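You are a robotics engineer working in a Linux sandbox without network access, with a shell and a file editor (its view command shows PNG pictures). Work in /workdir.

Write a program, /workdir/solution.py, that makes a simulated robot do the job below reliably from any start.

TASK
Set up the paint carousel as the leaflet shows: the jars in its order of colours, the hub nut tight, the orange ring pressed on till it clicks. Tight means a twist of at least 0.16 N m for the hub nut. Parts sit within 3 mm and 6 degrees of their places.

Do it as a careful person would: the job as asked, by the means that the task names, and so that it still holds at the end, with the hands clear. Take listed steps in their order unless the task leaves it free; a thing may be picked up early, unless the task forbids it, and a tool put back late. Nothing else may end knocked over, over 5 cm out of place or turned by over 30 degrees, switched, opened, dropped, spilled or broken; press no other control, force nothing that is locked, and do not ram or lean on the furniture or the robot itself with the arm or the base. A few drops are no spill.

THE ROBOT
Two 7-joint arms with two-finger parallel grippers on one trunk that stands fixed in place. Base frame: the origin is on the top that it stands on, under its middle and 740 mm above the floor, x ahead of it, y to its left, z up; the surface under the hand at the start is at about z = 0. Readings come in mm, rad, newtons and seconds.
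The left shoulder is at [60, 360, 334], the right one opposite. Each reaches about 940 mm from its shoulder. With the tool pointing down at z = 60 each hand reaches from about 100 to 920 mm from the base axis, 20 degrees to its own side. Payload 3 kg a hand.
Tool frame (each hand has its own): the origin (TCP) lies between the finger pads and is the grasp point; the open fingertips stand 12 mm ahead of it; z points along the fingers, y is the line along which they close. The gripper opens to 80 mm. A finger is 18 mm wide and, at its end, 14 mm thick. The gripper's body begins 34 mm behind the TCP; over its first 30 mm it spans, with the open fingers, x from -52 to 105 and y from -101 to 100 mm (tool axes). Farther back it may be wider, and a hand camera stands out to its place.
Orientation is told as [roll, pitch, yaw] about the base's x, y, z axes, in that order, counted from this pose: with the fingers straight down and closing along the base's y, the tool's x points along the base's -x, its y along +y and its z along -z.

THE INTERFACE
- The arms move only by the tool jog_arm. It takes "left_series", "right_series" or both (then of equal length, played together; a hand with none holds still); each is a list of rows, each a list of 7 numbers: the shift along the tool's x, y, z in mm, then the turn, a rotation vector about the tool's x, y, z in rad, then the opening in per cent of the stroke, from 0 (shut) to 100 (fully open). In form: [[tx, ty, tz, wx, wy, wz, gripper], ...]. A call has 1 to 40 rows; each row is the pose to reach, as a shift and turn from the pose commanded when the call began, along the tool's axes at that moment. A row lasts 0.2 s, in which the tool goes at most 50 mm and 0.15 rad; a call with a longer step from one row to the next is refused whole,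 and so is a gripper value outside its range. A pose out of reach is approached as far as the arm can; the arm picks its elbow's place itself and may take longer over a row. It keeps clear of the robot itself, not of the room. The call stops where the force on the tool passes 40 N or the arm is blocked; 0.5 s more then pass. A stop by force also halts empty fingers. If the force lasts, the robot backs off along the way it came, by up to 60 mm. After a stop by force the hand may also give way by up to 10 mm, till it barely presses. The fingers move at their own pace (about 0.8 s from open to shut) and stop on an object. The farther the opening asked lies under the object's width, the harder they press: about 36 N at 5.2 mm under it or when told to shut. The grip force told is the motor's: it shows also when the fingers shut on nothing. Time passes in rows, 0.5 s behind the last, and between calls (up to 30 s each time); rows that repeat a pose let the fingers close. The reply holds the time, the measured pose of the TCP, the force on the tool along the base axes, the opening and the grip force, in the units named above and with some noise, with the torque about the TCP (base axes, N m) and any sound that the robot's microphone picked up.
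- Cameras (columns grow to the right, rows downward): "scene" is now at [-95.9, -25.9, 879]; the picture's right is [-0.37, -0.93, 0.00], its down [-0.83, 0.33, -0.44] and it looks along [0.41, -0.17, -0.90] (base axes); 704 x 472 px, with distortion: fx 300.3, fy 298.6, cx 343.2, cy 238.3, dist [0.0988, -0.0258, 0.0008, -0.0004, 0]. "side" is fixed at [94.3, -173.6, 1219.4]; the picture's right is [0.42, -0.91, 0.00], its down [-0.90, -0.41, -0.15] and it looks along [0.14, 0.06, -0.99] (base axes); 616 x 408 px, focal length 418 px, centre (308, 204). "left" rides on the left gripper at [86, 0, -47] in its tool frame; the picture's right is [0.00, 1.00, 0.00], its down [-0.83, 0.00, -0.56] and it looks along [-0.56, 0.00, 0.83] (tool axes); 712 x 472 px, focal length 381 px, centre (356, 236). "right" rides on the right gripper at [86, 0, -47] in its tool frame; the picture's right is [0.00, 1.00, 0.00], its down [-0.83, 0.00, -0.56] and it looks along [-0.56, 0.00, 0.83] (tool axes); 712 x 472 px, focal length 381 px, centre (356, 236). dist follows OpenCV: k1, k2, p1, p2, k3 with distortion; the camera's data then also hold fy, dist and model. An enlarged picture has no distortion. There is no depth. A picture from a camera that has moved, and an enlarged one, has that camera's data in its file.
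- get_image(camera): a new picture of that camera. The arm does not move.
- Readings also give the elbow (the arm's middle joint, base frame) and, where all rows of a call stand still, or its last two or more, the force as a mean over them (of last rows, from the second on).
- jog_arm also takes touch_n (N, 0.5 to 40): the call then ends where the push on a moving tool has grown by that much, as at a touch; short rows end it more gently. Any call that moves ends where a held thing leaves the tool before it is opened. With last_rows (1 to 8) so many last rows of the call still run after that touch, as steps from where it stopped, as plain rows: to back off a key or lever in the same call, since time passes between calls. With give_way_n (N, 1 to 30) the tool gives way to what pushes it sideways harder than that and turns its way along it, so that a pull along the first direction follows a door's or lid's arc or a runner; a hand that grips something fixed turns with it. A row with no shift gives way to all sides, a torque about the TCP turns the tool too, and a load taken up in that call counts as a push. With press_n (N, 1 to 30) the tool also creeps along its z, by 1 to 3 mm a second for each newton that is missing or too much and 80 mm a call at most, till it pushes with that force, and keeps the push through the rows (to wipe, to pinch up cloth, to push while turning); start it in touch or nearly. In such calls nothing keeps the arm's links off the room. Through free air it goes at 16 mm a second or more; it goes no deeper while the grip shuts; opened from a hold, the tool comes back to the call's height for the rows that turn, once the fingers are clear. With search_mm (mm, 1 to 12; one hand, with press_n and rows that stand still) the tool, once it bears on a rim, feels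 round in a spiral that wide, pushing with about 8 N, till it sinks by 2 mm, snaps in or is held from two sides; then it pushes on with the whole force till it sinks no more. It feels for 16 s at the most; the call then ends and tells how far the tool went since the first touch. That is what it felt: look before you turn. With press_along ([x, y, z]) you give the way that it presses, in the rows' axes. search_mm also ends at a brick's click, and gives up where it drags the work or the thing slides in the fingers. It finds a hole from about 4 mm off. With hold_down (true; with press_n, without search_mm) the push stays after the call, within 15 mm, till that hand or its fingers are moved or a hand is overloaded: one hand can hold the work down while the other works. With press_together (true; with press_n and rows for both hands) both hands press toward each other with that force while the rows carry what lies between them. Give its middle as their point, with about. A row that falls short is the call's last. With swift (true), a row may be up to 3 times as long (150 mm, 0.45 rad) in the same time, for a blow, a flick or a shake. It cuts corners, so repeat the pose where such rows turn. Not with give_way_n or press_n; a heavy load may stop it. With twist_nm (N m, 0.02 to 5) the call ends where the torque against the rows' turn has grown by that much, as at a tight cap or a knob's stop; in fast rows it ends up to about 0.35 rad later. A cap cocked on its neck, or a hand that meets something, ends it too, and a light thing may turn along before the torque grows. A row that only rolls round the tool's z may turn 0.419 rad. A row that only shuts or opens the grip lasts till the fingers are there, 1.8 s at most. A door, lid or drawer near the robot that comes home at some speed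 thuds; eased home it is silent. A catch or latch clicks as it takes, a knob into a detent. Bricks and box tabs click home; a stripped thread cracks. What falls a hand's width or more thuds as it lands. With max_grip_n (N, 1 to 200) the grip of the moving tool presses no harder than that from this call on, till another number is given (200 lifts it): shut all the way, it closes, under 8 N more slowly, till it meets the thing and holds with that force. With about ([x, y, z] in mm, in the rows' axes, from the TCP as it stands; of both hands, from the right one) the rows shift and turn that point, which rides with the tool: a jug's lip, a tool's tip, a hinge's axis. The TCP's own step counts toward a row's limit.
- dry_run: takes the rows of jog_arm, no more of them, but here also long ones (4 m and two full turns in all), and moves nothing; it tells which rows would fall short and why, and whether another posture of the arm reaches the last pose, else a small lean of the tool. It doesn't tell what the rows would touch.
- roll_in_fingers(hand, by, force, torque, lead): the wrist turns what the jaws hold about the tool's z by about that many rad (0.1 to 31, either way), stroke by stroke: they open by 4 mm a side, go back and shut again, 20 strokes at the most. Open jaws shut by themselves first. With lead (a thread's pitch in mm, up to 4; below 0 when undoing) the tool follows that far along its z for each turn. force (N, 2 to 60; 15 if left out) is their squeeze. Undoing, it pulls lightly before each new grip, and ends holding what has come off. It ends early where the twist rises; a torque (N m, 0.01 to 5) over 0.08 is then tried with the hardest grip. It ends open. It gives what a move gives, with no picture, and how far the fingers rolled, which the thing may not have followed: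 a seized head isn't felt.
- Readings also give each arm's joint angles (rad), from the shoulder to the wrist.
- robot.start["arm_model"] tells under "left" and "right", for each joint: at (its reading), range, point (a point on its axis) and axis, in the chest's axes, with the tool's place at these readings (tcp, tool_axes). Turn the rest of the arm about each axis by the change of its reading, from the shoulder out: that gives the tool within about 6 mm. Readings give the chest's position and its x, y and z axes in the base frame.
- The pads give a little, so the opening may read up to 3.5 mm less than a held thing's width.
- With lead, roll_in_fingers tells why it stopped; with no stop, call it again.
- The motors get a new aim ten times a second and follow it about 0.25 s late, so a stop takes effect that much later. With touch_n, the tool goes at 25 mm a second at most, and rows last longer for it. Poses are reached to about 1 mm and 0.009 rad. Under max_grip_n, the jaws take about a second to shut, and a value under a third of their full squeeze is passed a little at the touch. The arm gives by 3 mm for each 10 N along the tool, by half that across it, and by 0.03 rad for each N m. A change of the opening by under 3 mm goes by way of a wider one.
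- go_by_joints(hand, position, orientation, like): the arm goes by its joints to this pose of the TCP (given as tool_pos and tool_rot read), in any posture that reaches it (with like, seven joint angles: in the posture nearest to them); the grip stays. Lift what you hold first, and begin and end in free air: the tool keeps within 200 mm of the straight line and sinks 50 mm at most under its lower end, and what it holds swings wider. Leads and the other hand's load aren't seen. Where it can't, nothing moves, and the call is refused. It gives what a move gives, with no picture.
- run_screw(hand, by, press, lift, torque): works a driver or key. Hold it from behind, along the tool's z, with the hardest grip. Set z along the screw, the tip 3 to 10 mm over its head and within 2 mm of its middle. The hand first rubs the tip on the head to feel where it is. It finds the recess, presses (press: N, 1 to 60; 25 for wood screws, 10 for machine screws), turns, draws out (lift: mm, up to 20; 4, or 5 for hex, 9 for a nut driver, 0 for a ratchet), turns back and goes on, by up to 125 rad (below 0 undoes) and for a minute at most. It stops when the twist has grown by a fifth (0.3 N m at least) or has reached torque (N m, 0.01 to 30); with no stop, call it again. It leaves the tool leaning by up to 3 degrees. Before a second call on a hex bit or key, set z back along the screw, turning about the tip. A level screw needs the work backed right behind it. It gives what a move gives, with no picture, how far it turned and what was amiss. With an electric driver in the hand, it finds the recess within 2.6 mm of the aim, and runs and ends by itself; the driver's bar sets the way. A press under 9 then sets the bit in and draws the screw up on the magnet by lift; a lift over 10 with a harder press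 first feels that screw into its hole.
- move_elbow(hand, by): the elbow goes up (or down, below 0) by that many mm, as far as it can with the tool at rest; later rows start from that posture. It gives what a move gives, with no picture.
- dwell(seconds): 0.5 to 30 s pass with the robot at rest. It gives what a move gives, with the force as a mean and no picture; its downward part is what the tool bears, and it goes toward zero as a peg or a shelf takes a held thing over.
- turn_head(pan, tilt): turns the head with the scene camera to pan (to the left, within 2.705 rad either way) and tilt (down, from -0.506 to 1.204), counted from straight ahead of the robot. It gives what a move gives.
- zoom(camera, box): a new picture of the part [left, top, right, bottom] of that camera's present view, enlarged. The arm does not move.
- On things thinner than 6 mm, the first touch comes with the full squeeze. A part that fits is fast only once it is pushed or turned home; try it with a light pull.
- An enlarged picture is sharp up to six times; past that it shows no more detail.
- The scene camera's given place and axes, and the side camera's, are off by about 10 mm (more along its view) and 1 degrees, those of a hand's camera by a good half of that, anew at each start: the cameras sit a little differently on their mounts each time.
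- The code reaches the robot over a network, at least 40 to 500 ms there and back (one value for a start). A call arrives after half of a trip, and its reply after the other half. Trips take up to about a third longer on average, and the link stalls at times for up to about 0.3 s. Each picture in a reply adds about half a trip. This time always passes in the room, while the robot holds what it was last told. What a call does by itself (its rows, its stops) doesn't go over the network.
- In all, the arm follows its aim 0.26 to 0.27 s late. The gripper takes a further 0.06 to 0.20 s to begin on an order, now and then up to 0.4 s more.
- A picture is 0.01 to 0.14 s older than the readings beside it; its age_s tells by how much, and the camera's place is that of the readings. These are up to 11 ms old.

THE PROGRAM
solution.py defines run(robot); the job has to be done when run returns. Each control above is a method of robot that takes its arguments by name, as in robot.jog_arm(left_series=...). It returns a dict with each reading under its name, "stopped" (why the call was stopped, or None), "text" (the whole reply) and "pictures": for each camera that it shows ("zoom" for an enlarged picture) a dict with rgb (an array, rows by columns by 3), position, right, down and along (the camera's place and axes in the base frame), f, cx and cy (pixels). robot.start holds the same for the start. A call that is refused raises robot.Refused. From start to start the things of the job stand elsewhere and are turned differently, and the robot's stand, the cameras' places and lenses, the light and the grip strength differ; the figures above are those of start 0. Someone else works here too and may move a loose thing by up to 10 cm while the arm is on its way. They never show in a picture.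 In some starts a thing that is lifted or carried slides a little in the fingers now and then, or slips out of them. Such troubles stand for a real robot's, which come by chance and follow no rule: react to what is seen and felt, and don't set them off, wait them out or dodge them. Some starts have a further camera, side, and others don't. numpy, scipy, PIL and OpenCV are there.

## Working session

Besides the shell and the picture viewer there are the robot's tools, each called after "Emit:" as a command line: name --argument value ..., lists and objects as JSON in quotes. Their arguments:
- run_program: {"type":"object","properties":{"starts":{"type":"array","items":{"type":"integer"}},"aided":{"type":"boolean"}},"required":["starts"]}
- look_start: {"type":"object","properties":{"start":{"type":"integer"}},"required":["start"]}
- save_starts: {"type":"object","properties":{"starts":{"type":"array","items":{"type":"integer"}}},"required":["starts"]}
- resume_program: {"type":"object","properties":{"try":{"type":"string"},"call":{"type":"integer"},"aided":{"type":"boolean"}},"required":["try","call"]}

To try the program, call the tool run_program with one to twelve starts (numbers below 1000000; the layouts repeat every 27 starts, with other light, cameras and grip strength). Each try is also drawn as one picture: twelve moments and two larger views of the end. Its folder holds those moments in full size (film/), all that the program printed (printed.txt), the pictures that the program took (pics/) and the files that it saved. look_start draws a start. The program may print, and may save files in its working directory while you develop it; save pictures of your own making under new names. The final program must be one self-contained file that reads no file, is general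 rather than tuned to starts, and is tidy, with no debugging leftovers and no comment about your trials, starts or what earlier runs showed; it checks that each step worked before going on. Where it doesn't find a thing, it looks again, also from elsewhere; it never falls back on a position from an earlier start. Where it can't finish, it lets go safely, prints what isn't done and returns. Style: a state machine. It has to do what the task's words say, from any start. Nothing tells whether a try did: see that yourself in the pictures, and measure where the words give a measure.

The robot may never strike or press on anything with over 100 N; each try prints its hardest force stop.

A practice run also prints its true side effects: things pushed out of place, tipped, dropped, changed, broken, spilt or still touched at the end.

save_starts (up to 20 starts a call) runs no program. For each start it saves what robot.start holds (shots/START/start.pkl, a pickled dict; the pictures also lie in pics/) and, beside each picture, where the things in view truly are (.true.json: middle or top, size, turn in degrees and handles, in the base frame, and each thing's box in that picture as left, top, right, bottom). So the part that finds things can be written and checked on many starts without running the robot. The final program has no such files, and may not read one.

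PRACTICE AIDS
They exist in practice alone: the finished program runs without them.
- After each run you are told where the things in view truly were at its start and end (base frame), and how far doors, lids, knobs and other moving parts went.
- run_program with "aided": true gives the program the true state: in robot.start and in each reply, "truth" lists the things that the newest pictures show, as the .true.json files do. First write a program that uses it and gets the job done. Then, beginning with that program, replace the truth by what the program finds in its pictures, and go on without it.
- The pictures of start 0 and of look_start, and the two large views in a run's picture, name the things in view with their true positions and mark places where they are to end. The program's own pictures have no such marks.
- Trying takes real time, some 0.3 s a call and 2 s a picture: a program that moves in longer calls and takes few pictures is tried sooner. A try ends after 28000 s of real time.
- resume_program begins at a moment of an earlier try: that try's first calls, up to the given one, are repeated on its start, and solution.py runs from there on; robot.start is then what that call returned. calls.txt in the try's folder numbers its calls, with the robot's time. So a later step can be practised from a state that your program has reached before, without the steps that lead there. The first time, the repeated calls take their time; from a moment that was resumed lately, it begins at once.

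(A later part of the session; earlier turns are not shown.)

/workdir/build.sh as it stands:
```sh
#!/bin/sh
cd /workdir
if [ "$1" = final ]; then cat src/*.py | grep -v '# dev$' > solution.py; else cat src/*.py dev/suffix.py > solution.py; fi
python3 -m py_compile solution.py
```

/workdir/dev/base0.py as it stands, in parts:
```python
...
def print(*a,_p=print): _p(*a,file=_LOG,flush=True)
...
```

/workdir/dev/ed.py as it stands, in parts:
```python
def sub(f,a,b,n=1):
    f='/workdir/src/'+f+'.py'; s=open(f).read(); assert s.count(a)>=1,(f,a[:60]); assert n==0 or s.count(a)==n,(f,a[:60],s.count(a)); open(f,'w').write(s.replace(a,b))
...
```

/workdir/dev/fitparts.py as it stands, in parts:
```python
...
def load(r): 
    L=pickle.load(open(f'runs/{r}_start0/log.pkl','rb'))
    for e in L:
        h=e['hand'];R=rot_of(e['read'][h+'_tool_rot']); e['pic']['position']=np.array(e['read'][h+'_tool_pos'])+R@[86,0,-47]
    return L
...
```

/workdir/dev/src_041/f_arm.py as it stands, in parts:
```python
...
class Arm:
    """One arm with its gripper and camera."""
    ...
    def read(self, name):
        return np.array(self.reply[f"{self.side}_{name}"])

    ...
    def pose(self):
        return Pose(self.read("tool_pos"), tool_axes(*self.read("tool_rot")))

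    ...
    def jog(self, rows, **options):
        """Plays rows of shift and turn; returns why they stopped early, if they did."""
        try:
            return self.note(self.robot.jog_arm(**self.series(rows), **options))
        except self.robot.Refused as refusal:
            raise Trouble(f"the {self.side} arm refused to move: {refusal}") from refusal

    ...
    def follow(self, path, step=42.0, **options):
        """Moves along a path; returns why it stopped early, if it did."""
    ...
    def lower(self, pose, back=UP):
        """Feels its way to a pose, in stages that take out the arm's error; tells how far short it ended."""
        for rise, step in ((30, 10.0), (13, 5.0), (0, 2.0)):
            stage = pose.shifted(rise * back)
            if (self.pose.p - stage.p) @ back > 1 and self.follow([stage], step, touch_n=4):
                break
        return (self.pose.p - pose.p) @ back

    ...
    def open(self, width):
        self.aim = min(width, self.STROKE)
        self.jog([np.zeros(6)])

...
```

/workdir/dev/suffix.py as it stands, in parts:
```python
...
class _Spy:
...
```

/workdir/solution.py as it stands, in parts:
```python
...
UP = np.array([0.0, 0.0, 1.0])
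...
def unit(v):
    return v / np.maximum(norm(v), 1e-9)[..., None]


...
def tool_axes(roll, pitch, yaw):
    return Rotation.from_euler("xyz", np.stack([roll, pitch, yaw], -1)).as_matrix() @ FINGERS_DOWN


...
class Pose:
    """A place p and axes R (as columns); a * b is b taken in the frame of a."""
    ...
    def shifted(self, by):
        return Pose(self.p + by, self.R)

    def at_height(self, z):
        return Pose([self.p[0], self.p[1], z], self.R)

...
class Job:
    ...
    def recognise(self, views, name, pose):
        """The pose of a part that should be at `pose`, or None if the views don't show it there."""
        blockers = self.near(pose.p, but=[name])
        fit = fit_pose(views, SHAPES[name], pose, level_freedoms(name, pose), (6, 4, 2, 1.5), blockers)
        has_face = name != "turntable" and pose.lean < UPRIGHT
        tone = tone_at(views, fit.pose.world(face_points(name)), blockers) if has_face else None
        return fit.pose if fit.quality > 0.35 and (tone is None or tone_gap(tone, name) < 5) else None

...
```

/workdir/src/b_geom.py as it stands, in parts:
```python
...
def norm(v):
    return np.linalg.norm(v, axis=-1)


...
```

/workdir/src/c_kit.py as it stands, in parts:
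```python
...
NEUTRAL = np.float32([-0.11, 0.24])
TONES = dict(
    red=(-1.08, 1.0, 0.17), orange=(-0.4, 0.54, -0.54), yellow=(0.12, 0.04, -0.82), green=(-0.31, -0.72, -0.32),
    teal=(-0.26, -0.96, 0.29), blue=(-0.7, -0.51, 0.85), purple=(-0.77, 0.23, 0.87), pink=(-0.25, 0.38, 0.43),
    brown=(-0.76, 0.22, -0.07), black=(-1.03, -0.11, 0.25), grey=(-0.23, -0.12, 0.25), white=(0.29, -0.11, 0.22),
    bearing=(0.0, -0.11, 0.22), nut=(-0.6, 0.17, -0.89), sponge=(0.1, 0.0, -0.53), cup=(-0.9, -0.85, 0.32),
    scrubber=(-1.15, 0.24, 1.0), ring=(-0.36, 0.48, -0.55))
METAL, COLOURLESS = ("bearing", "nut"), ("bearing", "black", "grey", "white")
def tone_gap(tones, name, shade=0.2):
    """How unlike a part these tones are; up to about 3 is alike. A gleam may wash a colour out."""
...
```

```bash
cd /workdir && cat > dev/placestat.py <<'E'
import re,glob,sys,collections,numpy as np
D=collections.defaultdict(list)
for f in sorted(glob.glob('runs/0[1-4]*/log.txt')):
    if int(f[5:8])<28: continue
    st='';prev=''
    for i,l in enumerate(open(f)):
        m=re.match(r'([A-Z_]+) \w+ real',l)
        if m: st=m.group(1)
        m=re.match(r'\s+recognise (\w+) \[(.*?)\] \[(.*?)\] (\S+) q (\S+) n (\d+) (\[.*?\]|None) (\S+)',l)
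        if m and m.group(1) in('black','grey','white','bearing'):
            d=np.linalg.norm(np.array(m.group(3).split(),float))
            D[m.group(1),st].append((float(m.group(5)),round(d,1),m.group(6),m.group(7),m.group(8)[:4],f[5:-8],i+1))
for k in sorted(D):
    v=D[k];print(k,len(v),np.percentile([x[0] for x in v],[0,10,50,90,100]).round(2))
    if k[1]=='SEARCH':
        for x in sorted(v,reverse=True)[:8]: print('     ',*x)
E
python3 dev/placestat.py; grep -h "recognise" runs/04[01]*/log.txt 2>/dev/null | wc -l; grep -n "recognise black" runs/039_start139/log.txt | cut -c1-170
```

```text
('bearing', 'APPROACH') 49 [0.4  0.53 0.64 0.7  0.74]
('bearing', 'SEARCH') 18 [0.   0.06 0.12 0.23 0.56]
      0.56 5.1 217 [-0.02 -0.11  0.23] 0.25 033_start93 76
      0.41 3.4 282 [ 0.13 -0.13  0.27] 0.97 033_start93 130
      0.15 1.3 196 [-1.02 -0.14  0.27] 2.30 031_start56 62
      0.15 0.8 204 [-1.22 -0.12  0.26] 2.56 031_start54 65
      0.15 0.8 204 [-1.18 -0.13  0.27] 2.52 037_start135 65
      0.14 1.7 109 [-0.91 -0.13  0.26] 1.99 029_start31 347
      0.13 4.0 55 None Fals 029_start31 364
      0.13 3.4 100 [-0.99 -0.14  0.28] 2.31 032_start81 70
('bearing', 'VERIFY') 37 [0.42 0.56 0.65 0.68 0.71]
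('black', 'APPROACH') 35 [0.   0.55 0.65 0.73 0.74]
('black', 'INSPECT') 22 [0.34 0.4  0.52 0.6  0.65]
('black', 'SEARCH') 21 [0.   0.22 0.33 0.39 0.48]
      0.48 1.1 361 [-1.09 -0.1   0.23] 0.53 038_start116 1186
      0.41 0.8 244 [-0.95 -0.11  0.25] 0.38 038_start116 1175
      0.39 3.4 132 [-0.   -0.11  0.21] 5.18 039_start139 2047
      0.37 1.0 362 [-0.45 -0.11  0.21] 2.99 039_start139 2114
      0.36 4.6 252 [-0.43 -0.11  0.21] 3.11 039_start139 942
      0.36 0.8 362 [-0.44 -0.12  0.21] 3.02 039_start139 1634
      0.35 4.7 251 [-0.37 -0.12  0.21] 3.35 037_start142 962
      0.35 2.4 131 [-0.   -0.11  0.21] 5.18 039_start139 1413
('black', 'VERIFY') 26 [0.53 0.54 0.62 0.7  0.72]
('black', 'VERIFY_ASIDE') 4 [0.42 0.47 0.65 0.72 0.73]
('grey', 'APPROACH') 41 [0.5  0.52 0.6  0.69 0.76]
('grey', 'INSPECT') 21 [0.42 0.43 0.54 0.63 0.64]
('grey', 'SEARCH') 19 [0.   0.   0.   0.34 0.39]
      0.39 5.2 227 [-0.6  -0.12  0.21] 2.01 030_start8 998
      0.36 5.3 111 [-0.67 -0.11  0.21] 2.34 030_start8 957
      0.34 0.8 135 [-0.33 -0.12  0.21] 1.00 030_start8 859
      0.26 1.3 139 [-0.27 -0.11  0.21] 0.81 030_start8 1040
      0.22 7.2 250 [-0.46  0.07  0.28] 3.95 039_start146 1161
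      0.0 0.0 0 None Fals 039_start146 2362
      0.0 0.0 0 None Fals 039_start146 2282
      0.0 0.0 0 None Fals 039_start146 2202
('grey', 'VERIFY') 26 [0.5  0.52 0.6  0.66 0.72]
('grey', 'VERIFY_ASIDE') 9 [0.48 0.54 0.58 0.6  0.61]
('white', 'APPROACH') 39 [0.51 0.59 0.7  0.77 0.78]
('white', 'INSPECT') 21 [0.47 0.48 0.53 0.59 0.62]
('white', 'SEARCH') 2 [0. 0. 0. 0. 0.]
      0.0 0.0 0 None Fals 042_start20 1252
      0.0 0.0 0 None Fals 038_start118 1159
('white', 'VERIFY') 25 [0.55 0.6  0.68 0.81 0.88]
('white', 'VERIFY_ASIDE') 7 [0.6  0.62 0.66 0.75 0.76]
0
920:   recognise black [338.45 343.26   0.  ] [ 0.04 -1.23  0.  ] 0.000 q 0.73 n 124 [-1.33 -0.08  0.22] 1.6854023
942:   recognise black [361.97 181.57  62.  ] [-2.7   3.75  0.  ] 0.000 q 0.36 n 252 [-0.43 -0.11  0.21] 3.1132185
1003:   recognise black [363.77 178.64  62.  ] [-0.9   0.82  0.  ] 0.000 q 0.33 n 362 [-0.43 -0.12  0.21] 3.0892255
1190:   recognise black [364.73 176.71  62.  ] [ 0.06 -1.11  0.  ] 0.000 q 0.28 n 132 [-0.03 -0.11  0.21] 5.078807
1284:   recognise black [363.59 173.49  62.  ] [-1.08 -4.33  0.  ] 0.000 q 0.31 n 131 [-0.03 -0.11  0.21] 5.0742574
1413:   recognise black [366.16 176.    62.  ] [ 1.49 -1.82  0.  ] 0.000 q 0.35 n 131 [-0.   -0.11  0.21] 5.185554
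1476:   recognise black [363.76 178.43  62.  ] [-0.91  0.61  0.  ] 0.000 q 0.33 n 362 [-0.42 -0.12  0.21] 3.151409
1568:   recognise black [364.52 178.22  62.  ] [-0.15  0.4   0.  ] 0.000 q 0.32 n 131 [-0.03 -0.11  0.21] 5.0771513
1634:   recognise black [364.   178.17  62.  ] [-0.67  0.35  0.  ] 0.000 q 0.36 n 362 [-0.44 -0.12  0.21] 3.0244715
1645:   recognise black [363.77 178.17  62.  ] [-0.9   0.35  0.  ] 0.000 q 0.19 n 372 [-0.09 -0.11  0.21] 4.7471037
1739:   recognise black [367.99 178.46  62.  ] [3.32 0.64 0.  ] 0.000 q 0.31 n 132 [ 0.02 -0.11  0.21] 5.2774363
1806:   recognise black [363.94 178.6   62.  ] [-0.73  0.78  0.  ] 0.000 q 0.33 n 362 [-0.44 -0.11  0.21] 3.0234637
1893:   recognise black [366.89 178.86  62.  ] [2.22 1.04 0.  ] 0.000 q 0.30 n 132 [-0.01 -0.11  0.21] 5.1733103
1960:   recognise black [363.49 178.24  62.  ] [-1.18  0.43  0.  ] 0.000 q 0.33 n 358 [-0.43 -0.11  0.21] 3.0972261
2047:   recognise black [367.61 176.15  62.  ] [ 2.94 -1.67  0.  ] 0.000 q 0.39 n 132 [-0.   -0.11  0.21] 5.180497
2114:   recognise black [364.   178.55  62.  ] [-0.67  0.73  0.  ] 0.000 q 0.37 n 362 [-0.45 -0.11  0.21] 2.9901505
2125:   recognise black [364.48 178.52  62.  ] [-0.19  0.7   0.  ] 0.000 q 0.22 n 372 [-0.32 -0.11  0.21] 3.5952988
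```

```bash
cd /workdir && grep -n "rim\|SLIDE\|sponge:\|seat \|CASE\|held\|slid\|recognise sponge" runs/042_start20/log.txt | cut -c1-160 | head -70; grep -n "def lower" -A22 src/f_arm.py; grep -n "def press" -A10 src/f_arm.py; sed -n 283,297p src/h_job.py
```

```text
47:   held [ 0.2 -0.  16.6] seen [-3.12  0.   17.91] (0.7064220183486238, 109)
53:   slid 0.75 0.78 0.37 0.73 0.36
58:   seat [0.25 0.15 0.6 ]
81:   held [-0.18 -0.   18.5 ] seen [-0.33  0.   18.07] (0.7272727272727273, 88)
87:   slid 0.68 0.70 0.29 0.71 0.34
113:   held [-18.37  -0.    28.38] seen [-19.94   0.    26.85] (0.5, 88)
119:   slid 0.42 0.41 0.44 0.58 0.50
152:   held [-0.04 -0.   34.3 ] seen [-0.99 -0.   34.24] (0.5535714285714286, 112)
158:   slid 0.67 0.63 0.39 0.64 0.52
179:   recognise sponge [312.81  45.97   0.  ] [0.53 1.03 0.  ] 0.011 q 0.97 n 86 [-0.01  0.01 -0.57] 0.5860411
186:   held [-0.1  0.  25.5] seen [ 0.57  0.   22.12] (0.7246376811594203, 69)
192:   slid 0.67 0.63 0.66 0.69 0.67
193:CASE 0 0 0
199:    159 277.3 jog r 8 {'press_n': 10, 'search_mm': 5} [411.2, -334.4, 39.4] [-0.019, 0.005, 1.539] F [0.1, -0.5, 0.5] Mz 0.04 o 35.8 q3 -0.093 stopped in ro
200:   seat [1.02 1.61 8.9 ]
202:sponge: it does not go into its place
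207:   slid 0.63 0.64 0.66 0.69 0.67
208:CASE 0 -2.5 0
214:    166 300.9 jog r 8 {'press_n': 10, 'search_mm': 5} [410.8, -335.8, 37.8] [-0.007, 0.023, 1.567] F [-1.4, -0.7, 0.2] Mz 0.01 o 35.8 q3 -0.154 stopped in r
215:   seat [0.62 2.71 7.3 ]
217:sponge: it does not go into its place
232:   recognise sponge [ 499.03 -440.96    0.  ] [-0.97 -0.96  0.  ] 0.007 q 0.90 n 86 [-0.07  0.01 -0.58] 0.8864577
241:   recognise sponge [ 499.07 -441.14    0.  ] [ 0.04 -0.18  0.  ] 0.001 q 0.84 n 86 [-0.05  0.01 -0.57] 0.76129293
248:   held [-0.57 -0.   25.8 ] seen [-0.25 -0.   22.99] (0.6714285714285714, 70)
254:   slid 0.70 0.77 0.73 0.69 0.68
255:CASE 2 2 0
261:    201 354.2 jog r 8 {'press_n': 10, 'search_mm': 5} [409.2, -334.4, 30.8] [-0.004, 0.003, 1.565] F [-0.2, -0.7, 0.6] Mz -0.01 o 35.3 q3 -0.01 stopped in r
262:   seat [-2.98  0.02  0.  ]
268:   recognise sponge [ 407.65 -334.69    5.  ] [-2.53  1.22  0.  ] 0.011 q 0.53 n 68 [-0.02  0.01 -0.57] 0.6320222
269:   rim 1.6:0.94 10.8:0.52 16.6:0.62 12.7:0.60 9.9:0.71
277:   recognise sponge [ 408.62 -335.12    5.  ] [-1.56  0.78  0.  ] 0.002 q 0.79 n 68 [ 0.    0.01 -0.58] 0.56110007
284:   held [-0.49  0.   24.6 ] seen [ 6.15 -0.   23.99] (0.5454545454545454, 88)
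290:   slid 0.33 0.34 0.34 0.75 0.69
291:   SLIDE [-6.74  0.   -1.58] 0.1770036374242338
301:   recognise sponge [ 501.71 -440.4     3.18] [-4.13 -3.76 -0.  ] 0.006 q 0.50 n 88 None False
310:   recognise sponge [ 501.53 -439.6     3.18] [-0.18  0.81  0.  ] 0.004 q 0.41 n 88 None False
317:   held [-4.57  0.   23.01] seen [-4.24 -0.   23.67] (0.7222222222222222, 72)
323:   slid 0.72 0.69 0.51 0.75 0.71
338:   recognise sponge [ 410.18 -335.91    5.  ] [0. 0. 0.] 0.000 q 0.00 n 0 None False
357:   recognise sponge [ 580.25 -579.85    0.  ] [0.07 1.01 0.  ] 0.009 q 0.91 n 86 [ 0.02  0.   -0.57] 0.45190153
364:   held [ 1.14  0.   25.3 ] seen [ 0.07  0.   24.51] (0.5694444444444444, 72)
370:   slid 0.53 0.54 0.51 0.67 0.67
371:CASE 0 4.5 0
377:    293 482.6 jog r 8 {'press_n': 10, 'search_mm': 5} [403.5, -330.7, 39.6] [-0.007, 0.009, 1.571] F [-0.7, 0.4, 2.2] Mz 0.04 o 35.1 q3 0.075 stopped in row
378:   seat [-6.68 -0.44  9.3 ]
380:sponge: it does not go into its place
385:   slid 0.46 0.49 0.46 0.71 0.74
386:   SLIDE [ 2.28  0.02 -1.35] 0.015303289347813631
387:CASE 0 -6 1
396:   recognise sponge [ 412.35 -334.64    5.  ] [2.17 1.26 0.  ] 0.020 q 0.41 n 68 [-0.03  0.01 -0.58] 0.7047135
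397:   rim 8.1:0.84 8.0:0.92 7.7:0.71 14.6:0.60 18.1:0.56
399:sponge: it is not seen in its place
409:   recognise sponge [ 411.18 -335.08    5.  ] [1.   0.82 0.  ] 0.008 q 0.55 n 136 [-0.02  0.   -0.56] 0.62792176
410:   rim 7.7:0.56 6.1:0.81 10.5:0.57 8.7:0.80 10.8:0.55
431:   recognise sponge [ 410.01 -339.37    9.3 ] [-0.77 -0.44  0.  ] 0.003 q 0.72 n 74 None False
438:   held [ 0.44  0.   25.83] seen [-0.02 -0.   22.27] (0.5277777777777778, 72)
444:   slid 0.39 0.47 0.45 0.51 0.50
459:   recognise sponge [ 410.18 -335.91    5.  ] [0. 0. 0.] 0.000 q 0.00 n 0 None False
479:   recognise sponge [ 581.49 -580.53    0.  ] [0.12 1.17 0.  ] 0.010 q 0.99 n 86 [ 0.02 -0.   -0.56] 0.41187882
486:   held [-0.04  0.   25.3 ] seen [-1.01 -0.   24.11] (0.6142857142857143, 70)
492:   slid 0.49 0.53 0.50 0.70 0.70
493:CASE 0 0 0
499:   seat [ 0.52  0.15 -0.2 ]
505:   recognise sponge [ 411.18 -336.33    5.  ] [ 1.   -0.42  0.  ] 0.001 q 0.66 n 68 [ 0.    0.01 -0.58] 0.5451979
506:   rim 1.5:0.84 8.1:0.69 1.5:0.75 8.5:0.74 15.0:0.65
522:   held [-0.72 -0.   46.1 ] seen [-1.18 -0.   46.73] (0.48672566371681414, 113)
528:   slid 0.51 0.54 0.21 0.51 0.48
554:   held [ 0.95 -0.   21.9 ] seen [ 1.39 -0.01 20.68] (0.6210526315789474, 95)
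560:   slid 0.56 0.60 0.60 0.60 0.55
565:    434 692.4 jog r 8 {'press_n': 10, 'search_mm': 5} [370.4, -159.2, 78.7] [0.002, -0.004, 0.78] F [1.0, 0.2, -2.5] Mz -0.03 o 38.5 q3 0.539 stopped in row
163:    def lower(self, pose, back=UP):
164-        """Feels its way to a pose, in stages that take out the arm's error; tells how far short it ended."""
165-        for rise, step in ((30, 10.0), (13, 5.0), (0, 2.0)):
166-            stage = pose.shifted(rise * back)
167-            if (self.pose.p - stage.p) @ back > 1 and self.follow([stage], step, touch_n=4):
168-                break
169-        return (self.pose.p - pose.p) @ back
170-
171-    def twist(self, angle, pitch=0.0, step=0.25, **options):
172-        """Turns clockwise about the tool's z, sinking as along a thread of that pitch."""
173-        angles = np.linspace(0, angle, int(abs(angle) / step) + 2)[1:]
174-        return self.jog([(0, 0, pitch * a / (2 * np.pi), 0, 0, a) for a in [*angles, angle, angle]], **options)
175-
176-    def press(self, force, **options):
177-        """Pushes down with that force, on the spot."""
178-        if self.pose.R[2, 2] > -0.999:
179-            options["press_along"] = [float(v) for v in -UP @ self.pose.R]
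180-        return self.jog([np.zeros(6)] * 8, press_n=force, **options)
181-
182-    def open(self, width):
183-        self.aim = min(width, self.STROKE)
184-        self.jog([np.zeros(6)])
185-
176:    def press(self, force, **options):
177-        """Pushes down with that force, on the spot."""
178-        if self.pose.R[2, 2] > -0.999:
179-            options["press_along"] = [float(v) for v in -UP @ self.pose.R]
180-        return self.jog([np.zeros(6)] * 8, press_n=force, **options)
181-
182-    def open(self, width):
183-        self.aim = min(width, self.STROKE)
184-        self.jog([np.zeros(6)])
185-
186-    def shut(self, force):
        fits = []
        for arm in sorted(self.arms, key=lambda arm: arm is not self.arm):
            self.use(arm)
            radius, azimuth = arm.polar(self.room.base * Pose([0, -55, 0]))[:2]
            views = [view for view in self.views if view.lens is arm.lens]
            for wrist, z in ((1.4, 220), (-0.2, 185), (-1.8, 220)):
                views += self.look_from(arm.from_polar([max(radius, 350), azimuth, z, 0, 0.25, arm.sign * wrist]))
            fits.append(fit_mount(views, arm.lens, self.room.base, ROBOT))
            print("  ", arm.side, len(views), fits[-1].pose.p, fits[-1].pose.yaw, fits[-1][1:], arm.lens.mount.p, 1000 * rotvec_of(arm.lens.mount.R))  # dev
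        a, b = (fit.pose for fit in fits)
        if min(fit.quality for fit in fits) < 0.4 or offset(a, b)[0] > 3:
            raise Trouble("the two cameras disagree about the base")
        self.room.base = Pose((a.p + b.p) / 2, spun(a.yaw + wrap(b.yaw - a.yaw) / 2))
        return self.locate
```

```bash
cd /workdir && sed -n 180,216p runs/042_start20/log.txt | cut -c1-330; sed -n 150,160p runs/042_start20/calls.txt | cut -c1-400; cat dev/suffix.py; sed -n 60,162p src/f_arm.py
```

```text
GRASP sponge real 295
    147 250.2 jog r 5 {'touch_n': 4} [312.1, 46.9, 54.7] [0.002, 0.0, 1.756] F [-0.6, -0.6, -0.9] Mz 0.0 o 59.7 q3 0.195
    148 252.0 jog r 5 {'touch_n': 4} [313.1, 45.8, 38.5] [0.002, 0.0, 1.754] F [0.3, -0.1, 0.2] Mz -0.01 o 59.7 q3 0.175
    149 254.3 jog r 8 {'touch_n': 4} [313.4, 46.0, 25.5] [0.002, 0.0, 1.763] F [-0.8, 0.3, 0.0] Mz -0.01 o 59.7 q3 0.159
    150 256.3 jog r 2 {'max_grip_n': 30} [313.5, 46.0, 25.5] [0.002, 0.0, 1.763] F [0.1, -0.2, 0.1] Mz 0.01 o 35.8 q3 0.159
    pic 27 right
   held [-0.1  0.  25.5] seen [ 0.57  0.   22.12] (0.7246376811594203, 69)
CARRY sponge real 304
    152 258.4 jog r 5  [313.5, 46.8, 87.0] [0.002, 0.0, 1.763] F [-0.1, 0.4, 0.0] Mz 0.03 o 35.8 q3 0.248
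    153 264.0 jog r 24  [409.8, -337.5, 91.1] [0.0, 0.004, 1.569] F [0.4, -1.5, 0.6] Mz 0.02 o 35.8 q3 -0.244
ALIGN sponge real 315
    pic 28 right
   slid 0.67 0.63 0.66 0.69 0.67
CASE 0 0 0
SEAT sponge real 316
    155 266.6 jog r 5 {'touch_n': 4} [408.8, -334.9, 60.9] [-0.002, -0.005, 1.569] F [0.1, 0.1, -0.4] Mz 0.01 o 35.8 q3 -0.157
    156 268.3 jog r 5 {'touch_n': 4} [410.0, -335.8, 43.5] [0.002, 0.003, 1.579] F [0.6, -0.4, 0.4] Mz 0.03 o 35.8 q3 -0.113
    157 270.0 jog r 8 {'touch_n': 4} [410.9, -335.8, 39.5] [0.0, 0.003, 1.579] F [-1.0, 0.1, -0.1] Mz -0.03 o 35.8 q3 -0.096 stopped in row 4 (right hand): the force on the tool changed by as much as was asked; the commanded pose now lies on the row's lin
    158 272.3 jog r 8 {'press_n': 8} [411.2, -336.5, 39.5] [-0.003, 0.002, 1.578] F [-0.8, -0.5, 8.2] Mz 0.01 o 35.8 q3 -0.089
    159 277.3 jog r 8 {'press_n': 10, 'search_mm': 5} [411.2, -334.4, 39.4] [-0.019, 0.005, 1.539] F [0.1, -0.5, 0.5] Mz 0.04 o 35.8 q3 -0.093 stopped in row 8 (right hand): it sank and bears again, or is held from two sides; the commanded pose is now the measured one
   seat [1.02 1.61 8.9 ]
  TROUBLE it does not go into its place
sponge: it does not go into its place
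RECOVER sponge real 336
    160 280.4 jog r 3 {'touch_n': 12} [410.3, -336.1, 92.6] [0.004, 0.002, 1.574] F [-0.6, 0.1, 0.1] Mz 0.02 o 35.8 q3 -0.267
ALIGN sponge real 340
    pic 29 right
   slid 0.63 0.64 0.66 0.69 0.67
CASE 0 -2.5 0
SEAT sponge real 341
    162 283.2 jog r 5 {'touch_n': 4} [410.1, -338.1, 60.5] [-0.005, -0.005, 1.572] F [0.0, -0.3, -0.2] Mz 0.02 o 35.8 q3 -0.162
    163 285.0 jog r 5 {'touch_n': 4} [409.5, -338.7, 43.6] [-0.003, 0.004, 1.574] F [0.1, 0.3, -0.1] Mz 0.03 o 35.8 q3 -0.119
    164 286.6 jog r 8 {'touch_n': 4} [410.3, -337.9, 39.4] [-0.002, 0.004, 1.576] F [-0.4, -0.2, 0.6] Mz 0.02 o 35.8 q3 -0.099 stopped in row 4 (right hand): the force on the tool changed by as much as was asked; the commanded pose now lies on the row's lin
    165 288.9 jog r 8 {'press_n': 8} [410.6, -338.2, 39.2] [0.0, 0.007, 1.574] F [-2.3, 1.7, 7.1] Mz -0.03 o 35.8 q3 -0.112
    166 300.9 jog r 8 {'press_n': 10, 'search_mm': 5} [410.8, -335.8, 37.8] [-0.007, 0.023, 1.567] F [-1.4, -0.7, 0.2] Mz 0.01 o 35.8 q3 -0.154 stopped in row 8 (right hand): it sank and bears again, or is held from two sides; the commanded pose is now the measured one
   seat [0.62 2.71 7.3 ]
  TROUBLE it does not go into its place
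150 256.3 s jog_arm
151 256.5 s get_image
152 258.4 s jog_arm
153 264.0 s jog_arm
154 264.2 s get_image
155 266.6 s jog_arm
156 268.3 s jog_arm
157 270.0 s jog_arm
158 272.3 s jog_arm
159 277.3 s jog_arm
160 280.4 s jog_arm


# ---- dev only
import pickle as _pk, time as _tm, builtins as _bi, traceback as _tb
np.set_printoptions(precision=2,suppress=True,linewidth=200,legacy='1.25')
_LOG=open('log.txt','w'); _T0=_tm.time(); _N=[0]; _JOB=[None]
def print(*a): _bi.print(*a,file=_LOG,flush=True)
class _Spy:
    def __init__(s,r): s.r=r; s.start=r.start; s.Refused=r.Refused; s.last=r.start; s.n=0; s.dry=0
    def __getattr__(s,name):
        def call(**k):
            if _tm.time()-_T0>3300: raise RuntimeError('WATCHDOG')
            try: r=getattr(s.r,name)(**k)
            except s.r.Refused as e: print('    REFUSED',name,str(e)[:200]); raise
            s.n+=1
            if name=='dry_run':
                s.dry+=1
                if 'fall short' in r['text']: print('    dry',len(list(k.values())[0]),r['text'][r['text'].index('fall short'):][:230].replace('\n',' '))
            elif name in('get_image','zoom'):
                pic=list(r['pictures'].values())[0]; _N[0]+=1
                e=dict(hand=k['camera'],pic=pic,truth=r.get('truth'),read={a:b for a,b in s.last.items() if a not in('pictures','text','truth','arm_model')},tag=_JOB[0].tag if _JOB[0] else '',name=getattr(_JOB[0],'name',None))
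                ok,e['png']=cv2.imencode('.png',pic['rgb']); e['pic']={a:b for a,b in pic.items() if a!='rgb'}
                with open('views.pkl','ab') as f: _pk.dump(e,f)
                n=e['name']; TN={'thrust bearing':'bearing','rinse cup':'cup','brush scrubber':'scrubber','hub nut':'nut','blotting block':'sponge','splash ring':'ring'}
                t=[t for t in e['truth'] or [] if TN.get(t['name'],t['name'].split()[0])==n]; h=k['camera']
                print('    pic',_N[0]-1,h,*[('TRUE',x['centre'],x['yaw'],x['tilt'],'in tool',Pose(s.last[h+'_tool_pos'],tool_axes(*s.last[h+'_tool_rot'])).local(x['centre']).round(1).tolist()) for x in t])
            else:
                s.last=r; h=k.get('hand') or ('left' if 'left_series' in k else 'right')
                x=[l for l in r['text'].split('\n') if l.startswith(('heard','stopped')) or 'out of reach' in l]
                print('   ',s.n,r['clock'],name[:3],h[0],len(k.get(h+'_series',[])),{a:b for a,b in k.items() if 'series' not in a and a not in('like','position','orientation','hand')} or '',r[h+'_tool_pos'],r[h+'_tool_rot'],'F',r[h+'_contact_force'],'Mz',r[h+'_moment'][2],'o',r[h+'_opening'],'q3',r[h+'_joint angles'][2],*[l[:130] for l in x])
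            return r
        return call
def _wrap(name):
    f=getattr(Job,name)
    def g(self,*a,**k):
        if _tm.time()-_T0>3300: raise RuntimeError('WATCHDOG')
        self.tag=name; print(name.upper(),getattr(self,'name',''),'real %.0f'%(_tm.time()-_T0))
        try: return f(self,*a,**k)
        except Trouble as e: print('  TROUBLE',e); raise
    g.__name__=name; setattr(Job,name,g)
for _n in 'wake survey calibrate locate choose plan make_room approach grasp carry align put_back seat set_down thread tighten snap_on release verify verify_aside search recover inspect centre finish'.split():
    if hasattr(Job,_n): _wrap(_n)
def run(robot):
    spy=_Spy(robot); j=_JOB[0]=Job(spy); j.tag=''
    try: j.run()
    except Exception: print(_tb.format_exc()); _bi.print('CRASH',_tb.format_exc()[-300:])
    finally: _pk.dump({h:(a.lens.mount.p,a.lens.mount.R,a.lens.table) for h,a in zip(('left','right'),j.arms)}|{'base':j.room.base and (j.room.base.p,j.room.base.R)},open('state.pkl','wb'))
    _bi.print('left:',j.room.waiting(),dict(j.troubles)); print('END calls',spy.n,'dry',spy.dry,'real %.0f'%(_tm.time()-_T0))
    def free_turn(self):
        """How far the wrist can still turn clockwise."""
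        return self.WRIST_SPAN + self.sign * (self.read("joint angles")[6] - self.WRIST_MIDDLE)

    def polar(self, pose):
        """Radius and azimuth about the shoulder, height, roll, pitch and the wrist's turn."""
        d, (roll, pitch, yaw) = pose.p - self.shoulder, tool_angles(pose.R)
        azimuth = bearing_of(d)
        return np.array([norm(d[:2]), azimuth, d[2], roll, pitch,
                         wrap(yaw - azimuth, self.WRIST_MIDDLE * self.sign)])

    def from_polar(self, polar):
        radius, azimuth, z, roll, pitch, wrist = polar
        return Pose(self.shoulder + radius * heading(azimuth) + z * UP, tool_axes(roll, pitch, wrist + azimuth))

    def links(self, pose):
        """The middles of balls that roughly fill the wrist and the forearm, with the tool at that pose."""
        along, knuckle = pose.R[:, 2], pose.world(-210 * UP)
        across = unit(np.cross(along, (self.shoulder - knuckle) * [1, 1, 0]))
        wrist = knuckle + 88 * np.cross(across, along)
        forearm = unit(self.shoulder + 334 * UP - wrist)
        return wrist + np.array([-bulge * self.sign * across + back * forearm
                                 for bulge, back in ((0, 0), (75, 0), (0, 110), (60, 110), (0, 220))])

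    def swing(self, stops):
        """A path round the shoulder, after the first of these poses; the wrist stays within its range."""
        path, polars = [], [self.polar(stop) for stop in stops]
        for a, b in zip(polars, polars[1:]):
            count = int(max(abs(b[1] - a[1]) / 0.4, abs(b[5] - a[5]) / 1.5)) + 1
            path += [self.from_polar(a + (b - a) * (k + 1) / count) for k in range(count)]
        return path

    def series(self, rows):
        return {f"{self.side}_series": [[*map(float, row), 100 * self.aim / self.STROKE] for row in rows]}

    def rows_through(self, poses):
        rows, turn, back = [], np.zeros(3), self.pose.inverse()
        for pose in poses:
            local = back * pose
            ways = rotvec_of(local.R) + 2 * np.pi * np.arange(-1, 2)[:, None] * unit(rotvec_of(local.R))
            turn = ways[norm(ways - turn).argmin()]
            rows.append([*local.p, *turn])
        return rows

    def note(self, reply):
        self.reply = reply
        self.sounds += re.findall(r"heard: (.*)", reply["text"])
        return reply["stopped"]

    def jog(self, rows, **options):
        """Plays rows of shift and turn; returns why they stopped early, if they did."""
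        try:
            return self.note(self.robot.jog_arm(**self.series(rows), **options))
        except self.robot.Refused as refusal:
            raise Trouble(f"the {self.side} arm refused to move: {refusal}") from refusal

    def rehearse(self, path):
        try:
            return self.robot.dry_run(**self.series(self.rows_through(path)))["text"]
        except self.robot.Refused:
            return "it would fall short"

    def can_follow(self, path):
        return "fall short" not in self.rehearse(path)

    def can_reach(self, pose):
        """Whether any posture reaches that pose."""
        verdict = self.rehearse([pose])
        return "fall short" not in verdict or "another posture of the arm reaches" in verdict

    def jump(self, pose):
        """Goes to a pose by the joints, into the posture with the elbow upright, if it can.
        At rest the shoulder is swivelled, which turns its bulge out of the other arm's way."""
        radius, azimuth, z, _, _, wrist = self.polar(pose)
        shoulder, elbow = (radius - 470) / 370 - (z - 190) / 800, 2.45 - (radius - 470) / 245 - (z - 190) / 800
        swivel = 1.5 if pose is self.rest else 0.0
        like = [-azimuth * self.sign - swivel, shoulder, swivel, elbow, 0, np.pi - shoulder - elbow, wrist * self.sign]
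        try:
            self.note(self.robot.go_by_joints(hand=self.side, position=pose.p.tolist(), like=[float(q) for q in like],
                                              orientation=tool_angles(pose.R).tolist()))
        except self.robot.Refused:
            return False
        return offset(self.pose, pose)[0] < 10

    def follow(self, path, step=42.0, **options):
        """Moves along a path; returns why it stopped early, if it did."""
        while path:
            poses = subdivided([self.pose, *path], step)
            now, path = poses[:38], poses[38:]
            stopped = self.jog(self.rows_through(now + now[-1:]), **options)
            if stopped:
                return stopped
            distance, angle = offset(self.pose, now[-1])
            if distance > 12 or angle > 0.06:
                self.balked.append(wrist_of(now[-1]))
                raise Trouble(f"the {self.side} arm fell short of its aim")
        return None

    def go(self, path, step=42.0, **options):
        stopped = self.follow(path, step, **options)
        if stopped:
            raise Trouble(f"the {self.side} arm was stopped: {stopped}")
```

```bash
cd /workdir && python3 - <<'E'
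exec(open('dev/ed.py').read())
open('src/c_kit.py','a').write('''

def looks_like(tone, name):
    """Whether a face of that tone may be this part's; a coloured one never looks plain grey."""
    chroma = np.float32(TONES[name][1:]) - NEUTRAL
    return tone_gap(tone, name) < 5 and (name in COLOURLESS or (tone[1:] - NEUTRAL) @ chroma > 0.2 * chroma @ chroma)
''')
sub('h_job',"(tone is None or tone_gap(tone, name) < 5) else None","(tone is None or looks_like(tone, name)) else None")
E
cp -r src dev/src_043
cat > dev/seatexp.py <<'E'

def run(robot):
    spy=_Spy(robot); _JOB[0]=None
    import pickle
    st=pickle.load(open('/workdir/shots/20/start.pkl','rb')) if __import__('os').path.exists('/workdir/shots/20/start.pkl') else None
    arm=Arm.__new__(Arm); arm.robot=spy; arm.side='right'; arm.reply=robot.start; arm.aim=0; arm.sounds=[]; arm.balked=[]
    put=Pose([410.18,-335.9,30.5],tool_axes(0,0,1.572))
    def slide(force,shift,**o):
        rows=[[*(shift@arm.pose.R)*min(k/6,1),0,0,0] for k in range(1,9)]
        return arm.jog(rows,press_n=force,**o)
    for off in [(0,0),(0,2),(0,-2),(2,0),(-2,0),(2,2),(-2,-2),(2,-2),(-2,2),(0,4),(0,-4),(1,1),(-1,1)]:
        p=put.shifted(np.array([*off,0.]))
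        arm.follow([p.shifted(20*UP)]); arm.lower(p); shift=0*UP; tr=[]
        for k in range(9):
            if arm.pose.p[2]-put.p[2]<1.5: break
            slide(7,shift)
            F,M=arm.read('contact_force'),arm.read('moment')
            c=1000*np.cross(UP,M)/max(F[2],3)
            tr.append((round(arm.pose.p[2]-put.p[2],1),(arm.pose.p-put.p)[:2].round(1).tolist(),c[:2].round().tolist(),F.round().tolist()))
            shift=-1.5*unit(c) if arm.pose.p[2]-put.p[2]>6 else 0*UP
        _bi.print(off,'->',(arm.pose.p-put.p).round(1),len(tr)); [_bi.print('     ',*t) for t in tr]
        arm.follow([arm.pose.at_height(50)],touch_n=15)
        if _tm.time()-_T0>330: break
    spy.get_image(camera='right')
E
./build.sh && cat dev/seatexp.py >> solution.py && sed -n 20,58p src/f_arm.py
```

```text
    """How far apart two poses are: distance and angle."""
    return norm(a.p - b.p), norm(rotvec_of(a.R.T @ b.R))


def wrist_of(pose):
    return pose.world(-250 * UP)


def camera_pose(target, distance, yaw, pitch=0.0):
    """The tool's pose from which its camera looks at that point."""
    axes = tool_axes(0, pitch, yaw)
    return Pose(target - axes @ (distance * CAMERA_AIM + CAMERA_PLACE), axes)


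class Arm:
    """One arm with its gripper and camera."""

    STROKE = 80.0
    WRIST_MIDDLE, WRIST_SPAN = -0.785, 2.86  # of the left arm; the right one is its mirror image

    def __init__(self, robot, side):
        self.robot, self.side, self.reply = robot, side, robot.start
        self.sign = 1 if side == "left" else -1
        self.shoulder = np.array([60.0, 360.0 * self.sign, 0.0])
        self.rest = self.from_polar([484, 1.05 * self.sign, 410, 0, 0, 0])
        self.lens, self.aim, self.sounds = Lens(), self.STROKE, []
        self.balked = []  # places of the wrist that it fell short of

    def read(self, name):
        return np.array(self.reply[f"{self.side}_{name}"])

    @property
    def pose(self):
        return Pose(self.read("tool_pos"), tool_axes(*self.read("tool_rot")))

    @property
    def opening(self):
        return float(self.read("opening"))
```

Emit:
resume_program --try "042_start20" --call 154 --aided true

```text
start 20: the program ran to its end; ended at 270 s after 5 calls; force stops 0; side effects: carousel sponge is still touched; picture: runs/043_start20/film.png
truly, at the start (base frame, mm): thrust bearing middle [167.0, -80.0, 6.0], turned -142.0 degrees; turntable middle [372.0, -569.0, 16.0], turned -98.0 degrees; red paint jar middle [126.0, 218.0, 21.0], turned 141.0 degrees; orange paint jar middle [75.0, 54.0, 21.0], turned -167.0 degrees; yellow paint jar middle [514.0, -87.0, 21.0], turned -100.0 degrees; green paint jar middle [444.0, -40.0, 21.0], turned 20.0 degrees; teal paint jar middle [86.0, -65.0, 21.0], turned 16.0 degrees; blue paint jar middle [207.0, -187.0, 21.0], turned -145.0 degrees; purple paint jar middle [329.0, 139.0, 21.0], turned 16.0 degrees; pink paint jar middle [364.0, 222.0,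 21.0], turned -61.0 degrees; brown paint jar middle [450.0, 123.0, 21.0], turned 144.0 degrees; black paint jar middle [593.0, 5.0, 21.0], turned -93.0 degrees; grey paint jar middle [488.0, 209.0, 21.0], turned 42.0 degrees; white paint jar middle [255.0, 271.0, 21.0], turned 131.0 degrees; rinse cup middle [497.0, 318.0, 28.0], turned 59.0 degrees; brush scrubber middle [313.0, -48.0, 24.0], turned -74.0 degrees
truly, at the end (base frame, mm): thrust bearing middle [370.0, -161.0, 51.0], turned -100.0 degrees; turntable middle [372.0, -569.0, 16.0], turned -98.0 degrees; red paint jar middle [126.0, 218.0, 21.0], turned 141.0 degrees; orange paint jar middle [220.0, 81.0, 21.0], turned 163.0 degrees; yellow paint jar middle [514.0, -87.0, 21.0], turned -100.0 degrees; green paint jar middle [444.0, -40.0, 21.0], turned 20.0 degrees; teal paint jar middle [82.0, -83.0, 21.0], turned -2.0 degrees; blue paint jar middle [207.0, -187.0, 21.0], turned -145.0 degrees; purple paint jar middle [329.0, 139.0, 21.0], turned 16.0 degrees; pink paint jar middle [364.0, 222.0, 21.0], turned -61.0 degrees; brown paint jar middle [450.0, 123.0, 21.0], turned 144.0 degrees; black paint jar middle [593.0, 5.0, 21.0], turned -93.0 degrees; grey paint jar middle [488.0, 209.0, 21.0], turned 42.0 degrees; white paint jar middle [255.0, 271.0, 21.0], turned 131.0 degrees; rinse cup middle [497.0, 318.0, 28.0], turned 59.0 degrees; brush scrubber middle [313.0, -48.0, 24.0], turned -74.0 degrees
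(0, 0) -> [-0.4  0.   1.2] 0
```

```bash
cd /workdir && cut -c1-260 runs/043_start20/log.txt
```

```text
    1 264.2 jog r 2  [409.0, -336.0, 49.9] [-0.003, -0.005, 1.567] F [0.1, 0.1, -1.8] Mz 0.01 o 35.3 q3 -0.119
    2 265.5 jog r 3 {'touch_n': 4} [410.7, -334.9, 44.2] [-0.002, 0.004, 1.576] F [-0.5, -0.6, -0.6] Mz 0.0 o 35.3 q3 -0.122
    3 267.9 jog r 8 {'touch_n': 4} [409.8, -335.9, 31.7] [0.005, -0.007, 1.576] F [0.2, 0.5, 0.8] Mz 0.04 o 35.3 q3 -0.037
    4 269.5 jog r 2 {'touch_n': 15} [409.7, -336.8, 50.1] [0.005, -0.007, 1.576] F [0.5, 0.1, -0.1] Mz 0.03 o 35.3 q3 -0.108
    pic 0 right
```

```bash
cd /workdir && sed -i 's/if _tm.time()-_T0>330: break/if _tm.time()-t1>330: break/; s/    put=Pose(\[410.18/    t1=_tm.time()\n    put=Pose([410.18/' dev/seatexp.py && ./build.sh && cat dev/seatexp.py >> solution.py
```

```text
(no output)
```

Emit:
resume_program --try "042_start20" --call 154 --aided true

```text
start 20: the program ran to its end; ended at 496 s after 119 calls; force stops 0; side effects: carousel sponge is still touched; picture: runs/044_start20/film.png
truly, at the start (base frame, mm): thrust bearing middle [167.0, -80.0, 6.0], turned -142.0 degrees; turntable middle [372.0, -569.0, 16.0], turned -98.0 degrees; red paint jar middle [126.0, 218.0, 21.0], turned 141.0 degrees; orange paint jar middle [75.0, 54.0, 21.0], turned -167.0 degrees; yellow paint jar middle [514.0, -87.0, 21.0], turned -100.0 degrees; green paint jar middle [444.0, -40.0, 21.0], turned 20.0 degrees; teal paint jar middle [86.0, -65.0, 21.0], turned 16.0 degrees; blue paint jar middle [207.0, -187.0, 21.0], turned -145.0 degrees; purple paint jar middle [329.0, 139.0, 21.0], turned 16.0 degrees; pink paint jar middle [364.0, 222.0, 21.0], turned -61.0 degrees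; brown paint jar middle [450.0, 123.0, 21.0], turned 144.0 degrees; black paint jar middle [593.0, 5.0, 21.0], turned -93.0 degrees; grey paint jar middle [488.0, 209.0, 21.0], turned 42.0 degrees; white paint jar middle [255.0, 271.0, 21.0], turned 131.0 degrees; rinse cup middle [497.0, 318.0, 28.0], turned 59.0 degrees; brush scrubber middle [313.0, -48.0, 24.0], turned -74.0 degrees
truly, at the end (base frame, mm): thrust bearing middle [370.0, -161.0, 51.0], turned -100.0 degrees; turntable middle [372.0, -569.0, 16.0], turned -98.0 degrees; red paint jar middle [126.0, 218.0, 21.0], turned 141.0 degrees; orange paint jar middle [220.0, 81.0, 21.0], turned 163.0 degrees; yellow paint jar middle [514.0, -87.0, 21.0], turned -100.0 degrees; green paint jar middle [444.0, -40.0, 21.0], turned 20.0 degrees; teal paint jar middle [82.0, -83.0, 21.0], turned -2.0 degrees; blue paint jar middle [207.0, -187.0, 21.0], turned -145.0 degrees; purple paint jar middle [329.0, 139.0, 21.0], turned 16.0 degrees; pink paint jar middle [364.0, 222.0, 21.0], turned -61.0 degrees; brown paint jar middle [450.0, 123.0, 21.0], turned 144.0 degrees; black paint jar middle [593.0, 5.0, 21.0], turned -93.0 degrees; grey paint jar middle [488.0, 209.0, 21.0], turned 42.0 degrees; white paint jar middle [255.0, 271.0, 21.0], turned 131.0 degrees; rinse cup middle [497.0, 318.0, 28.0], turned 59.0 degrees; brush scrubber middle [313.0, -48.0, 24.0], turned -74.0 degrees
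]
      9.2 [3.4, 0.8] [18.0, 26.0] [-1.0, 1.0, 7.0]
      9.2 [3.4, -0.5] [16.0, 39.0] [0.0, 1.0, 6.0]
      9.1 [2.5, -2.4] [20.0, 33.0] [-1.0, 2.0, 7.0]
      8.9 [1.5, -3.2] [18.0, 25.0] [0.0, 2.0, 7.0]
      9.2 [0.9, -4.5] [15.0, 32.0] [0.0, 2.0, 8.0]
      7.7 [-0.6, -6.3] [-18.0, -17.0] [-1.0, 1.0, 9.0]
      7.7 [-0.3, -6.0] [-20.0, -20.0] [-1.0, -1.0, 6.0]
      7.4 [0.6, -4.8] [-21.0, -18.0] [-2.0, -1.0, 8.0]
(-2, -2) -> [0.1 1.8 0.8] 4
      7.5 [-1.3, -1.8] [-16.0, -14.0] [1.0, 3.0, 6.0]
      7.4 [-1.0, -1.6] [-14.0, -34.0] [-1.0, -0.0, 7.0]
      7.4 [-0.6, -0.7] [-12.0, -28.0] [-1.0, -1.0, 7.0]
      0.8 [0.1, 1.8] [3.0, -20.0] [0.0, -0.0, 0.0]
(2, -2) -> [-0.3  1.8  5.5] 9
      9.5 [2.0, -1.7] [17.0, 28.0] [1.0, 2.0, 5.0]
      9.2 [1.9, -2.8] [20.0, 33.0] [0.0, 1.0, 6.0]
      9.2 [0.9, -4.1] [15.0, 28.0] [-2.0, 2.0, 11.0]
      7.5 [-0.4, -5.5] [-2.0, -20.0] [1.0, 0.0, 6.0]
      7.6 [-0.8, -4.7] [-7.0, -22.0] [0.0, -1.0, 7.0]
      7.5 [-0.6, -3.8] [-2.0, -29.0] [1.0, -1.0, 7.0]
      7.3 [-0.3, -1.7] [-11.0, -27.0] [-1.0, -1.0, 7.0]
      7.4 [0.1, -0.8] [-7.0, -27.0] [-1.0, -2.0, 7.0]
      5.5 [-0.3, 1.8] [3.0, 7.0] [0.0, 0.0, -0.0]
(-2, 2) -> [-1.1  2.4  0.8] 1
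      0.8 [-1.1, 2.4] [-4.0, 26.0] [-0.0, -0.0, 8.0]
(0, 4) -> [-0.3 -4.6  7.4] 9
      9.7 [0.9, 4.1] [-19.0, 23.0] [1.0, -0.0, 5.0]
      9.5 [2.1, 3.1] [-24.0, 24.0] [-2.0, 0.0, 8.0]
      9.1 [2.9, 1.9] [14.0, 25.0] [-2.0, 1.0, 6.0]
      9.0 [2.9, 0.9] [16.0, 27.0] [1.0, 2.0, 8.0]
      9.1 [2.9, -0.2] [12.0, 33.0] [0.0, 2.0, 7.0]
      8.9 [2.1, -1.3] [23.0, 32.0] [1.0, 2.0, 7.0]
      9.1 [1.2, -2.9] [24.0, 39.0] [0.0, 2.0, 6.0]
      7.5 [-1.0, -4.9] [-14.0, -13.0] [-1.0, 2.0, 7.0]
      7.4 [-0.3, -4.6] [-21.0, -26.0] [-2.0, 0.0, 7.0]
(0, -4) -> [0.6 2.4 0.6] 5
      7.2 [0.4, -3.1] [-6.0, -22.0] [-1.0, 1.0, 6.0]
      7.2 [0.8, -2.9] [-4.0, -22.0] [-2.0, -0.0, 8.0]
      7.2 [0.9, -1.0] [-3.0, -27.0] [-2.0, -2.0, 8.0]
      6.8 [0.5, 0.3] [-5.0, -27.0] [-3.0, -2.0, 7.0]
      0.6 [0.6, 2.4] [-13.0, 17.0] [-1.0, -0.0, 1.0]
(1, 1) -> [0.7 2.6 0.9] 8
      9.5 [1.7, 2.5] [14.0, 19.0] [-0.0, -1.0, 7.0]
      9.4 [1.4, 1.4] [21.0, 32.0] [-0.0, 2.0, 6.0]
      9.3 [0.4, 0.2] [24.0, 29.0] [0.0, 2.0, 7.0]
      7.0 [-0.7, -1.4] [-17.0, -20.0] [0.0, -0.0, 6.0]
      6.9 [-0.4, -0.9] [-17.0, -31.0] [-1.0, -1.0, 6.0]
      6.8 [0.2, 0.1] [-23.0, -39.0] [-1.0, -0.0, 4.0]
      6.7 [0.4, 0.9] [-15.0, -26.0] [-2.0, -2.0, 8.0]
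      0.9 [0.7, 2.6] [-20.0, 17.0] [-5.0, -3.0, 6.0]
```

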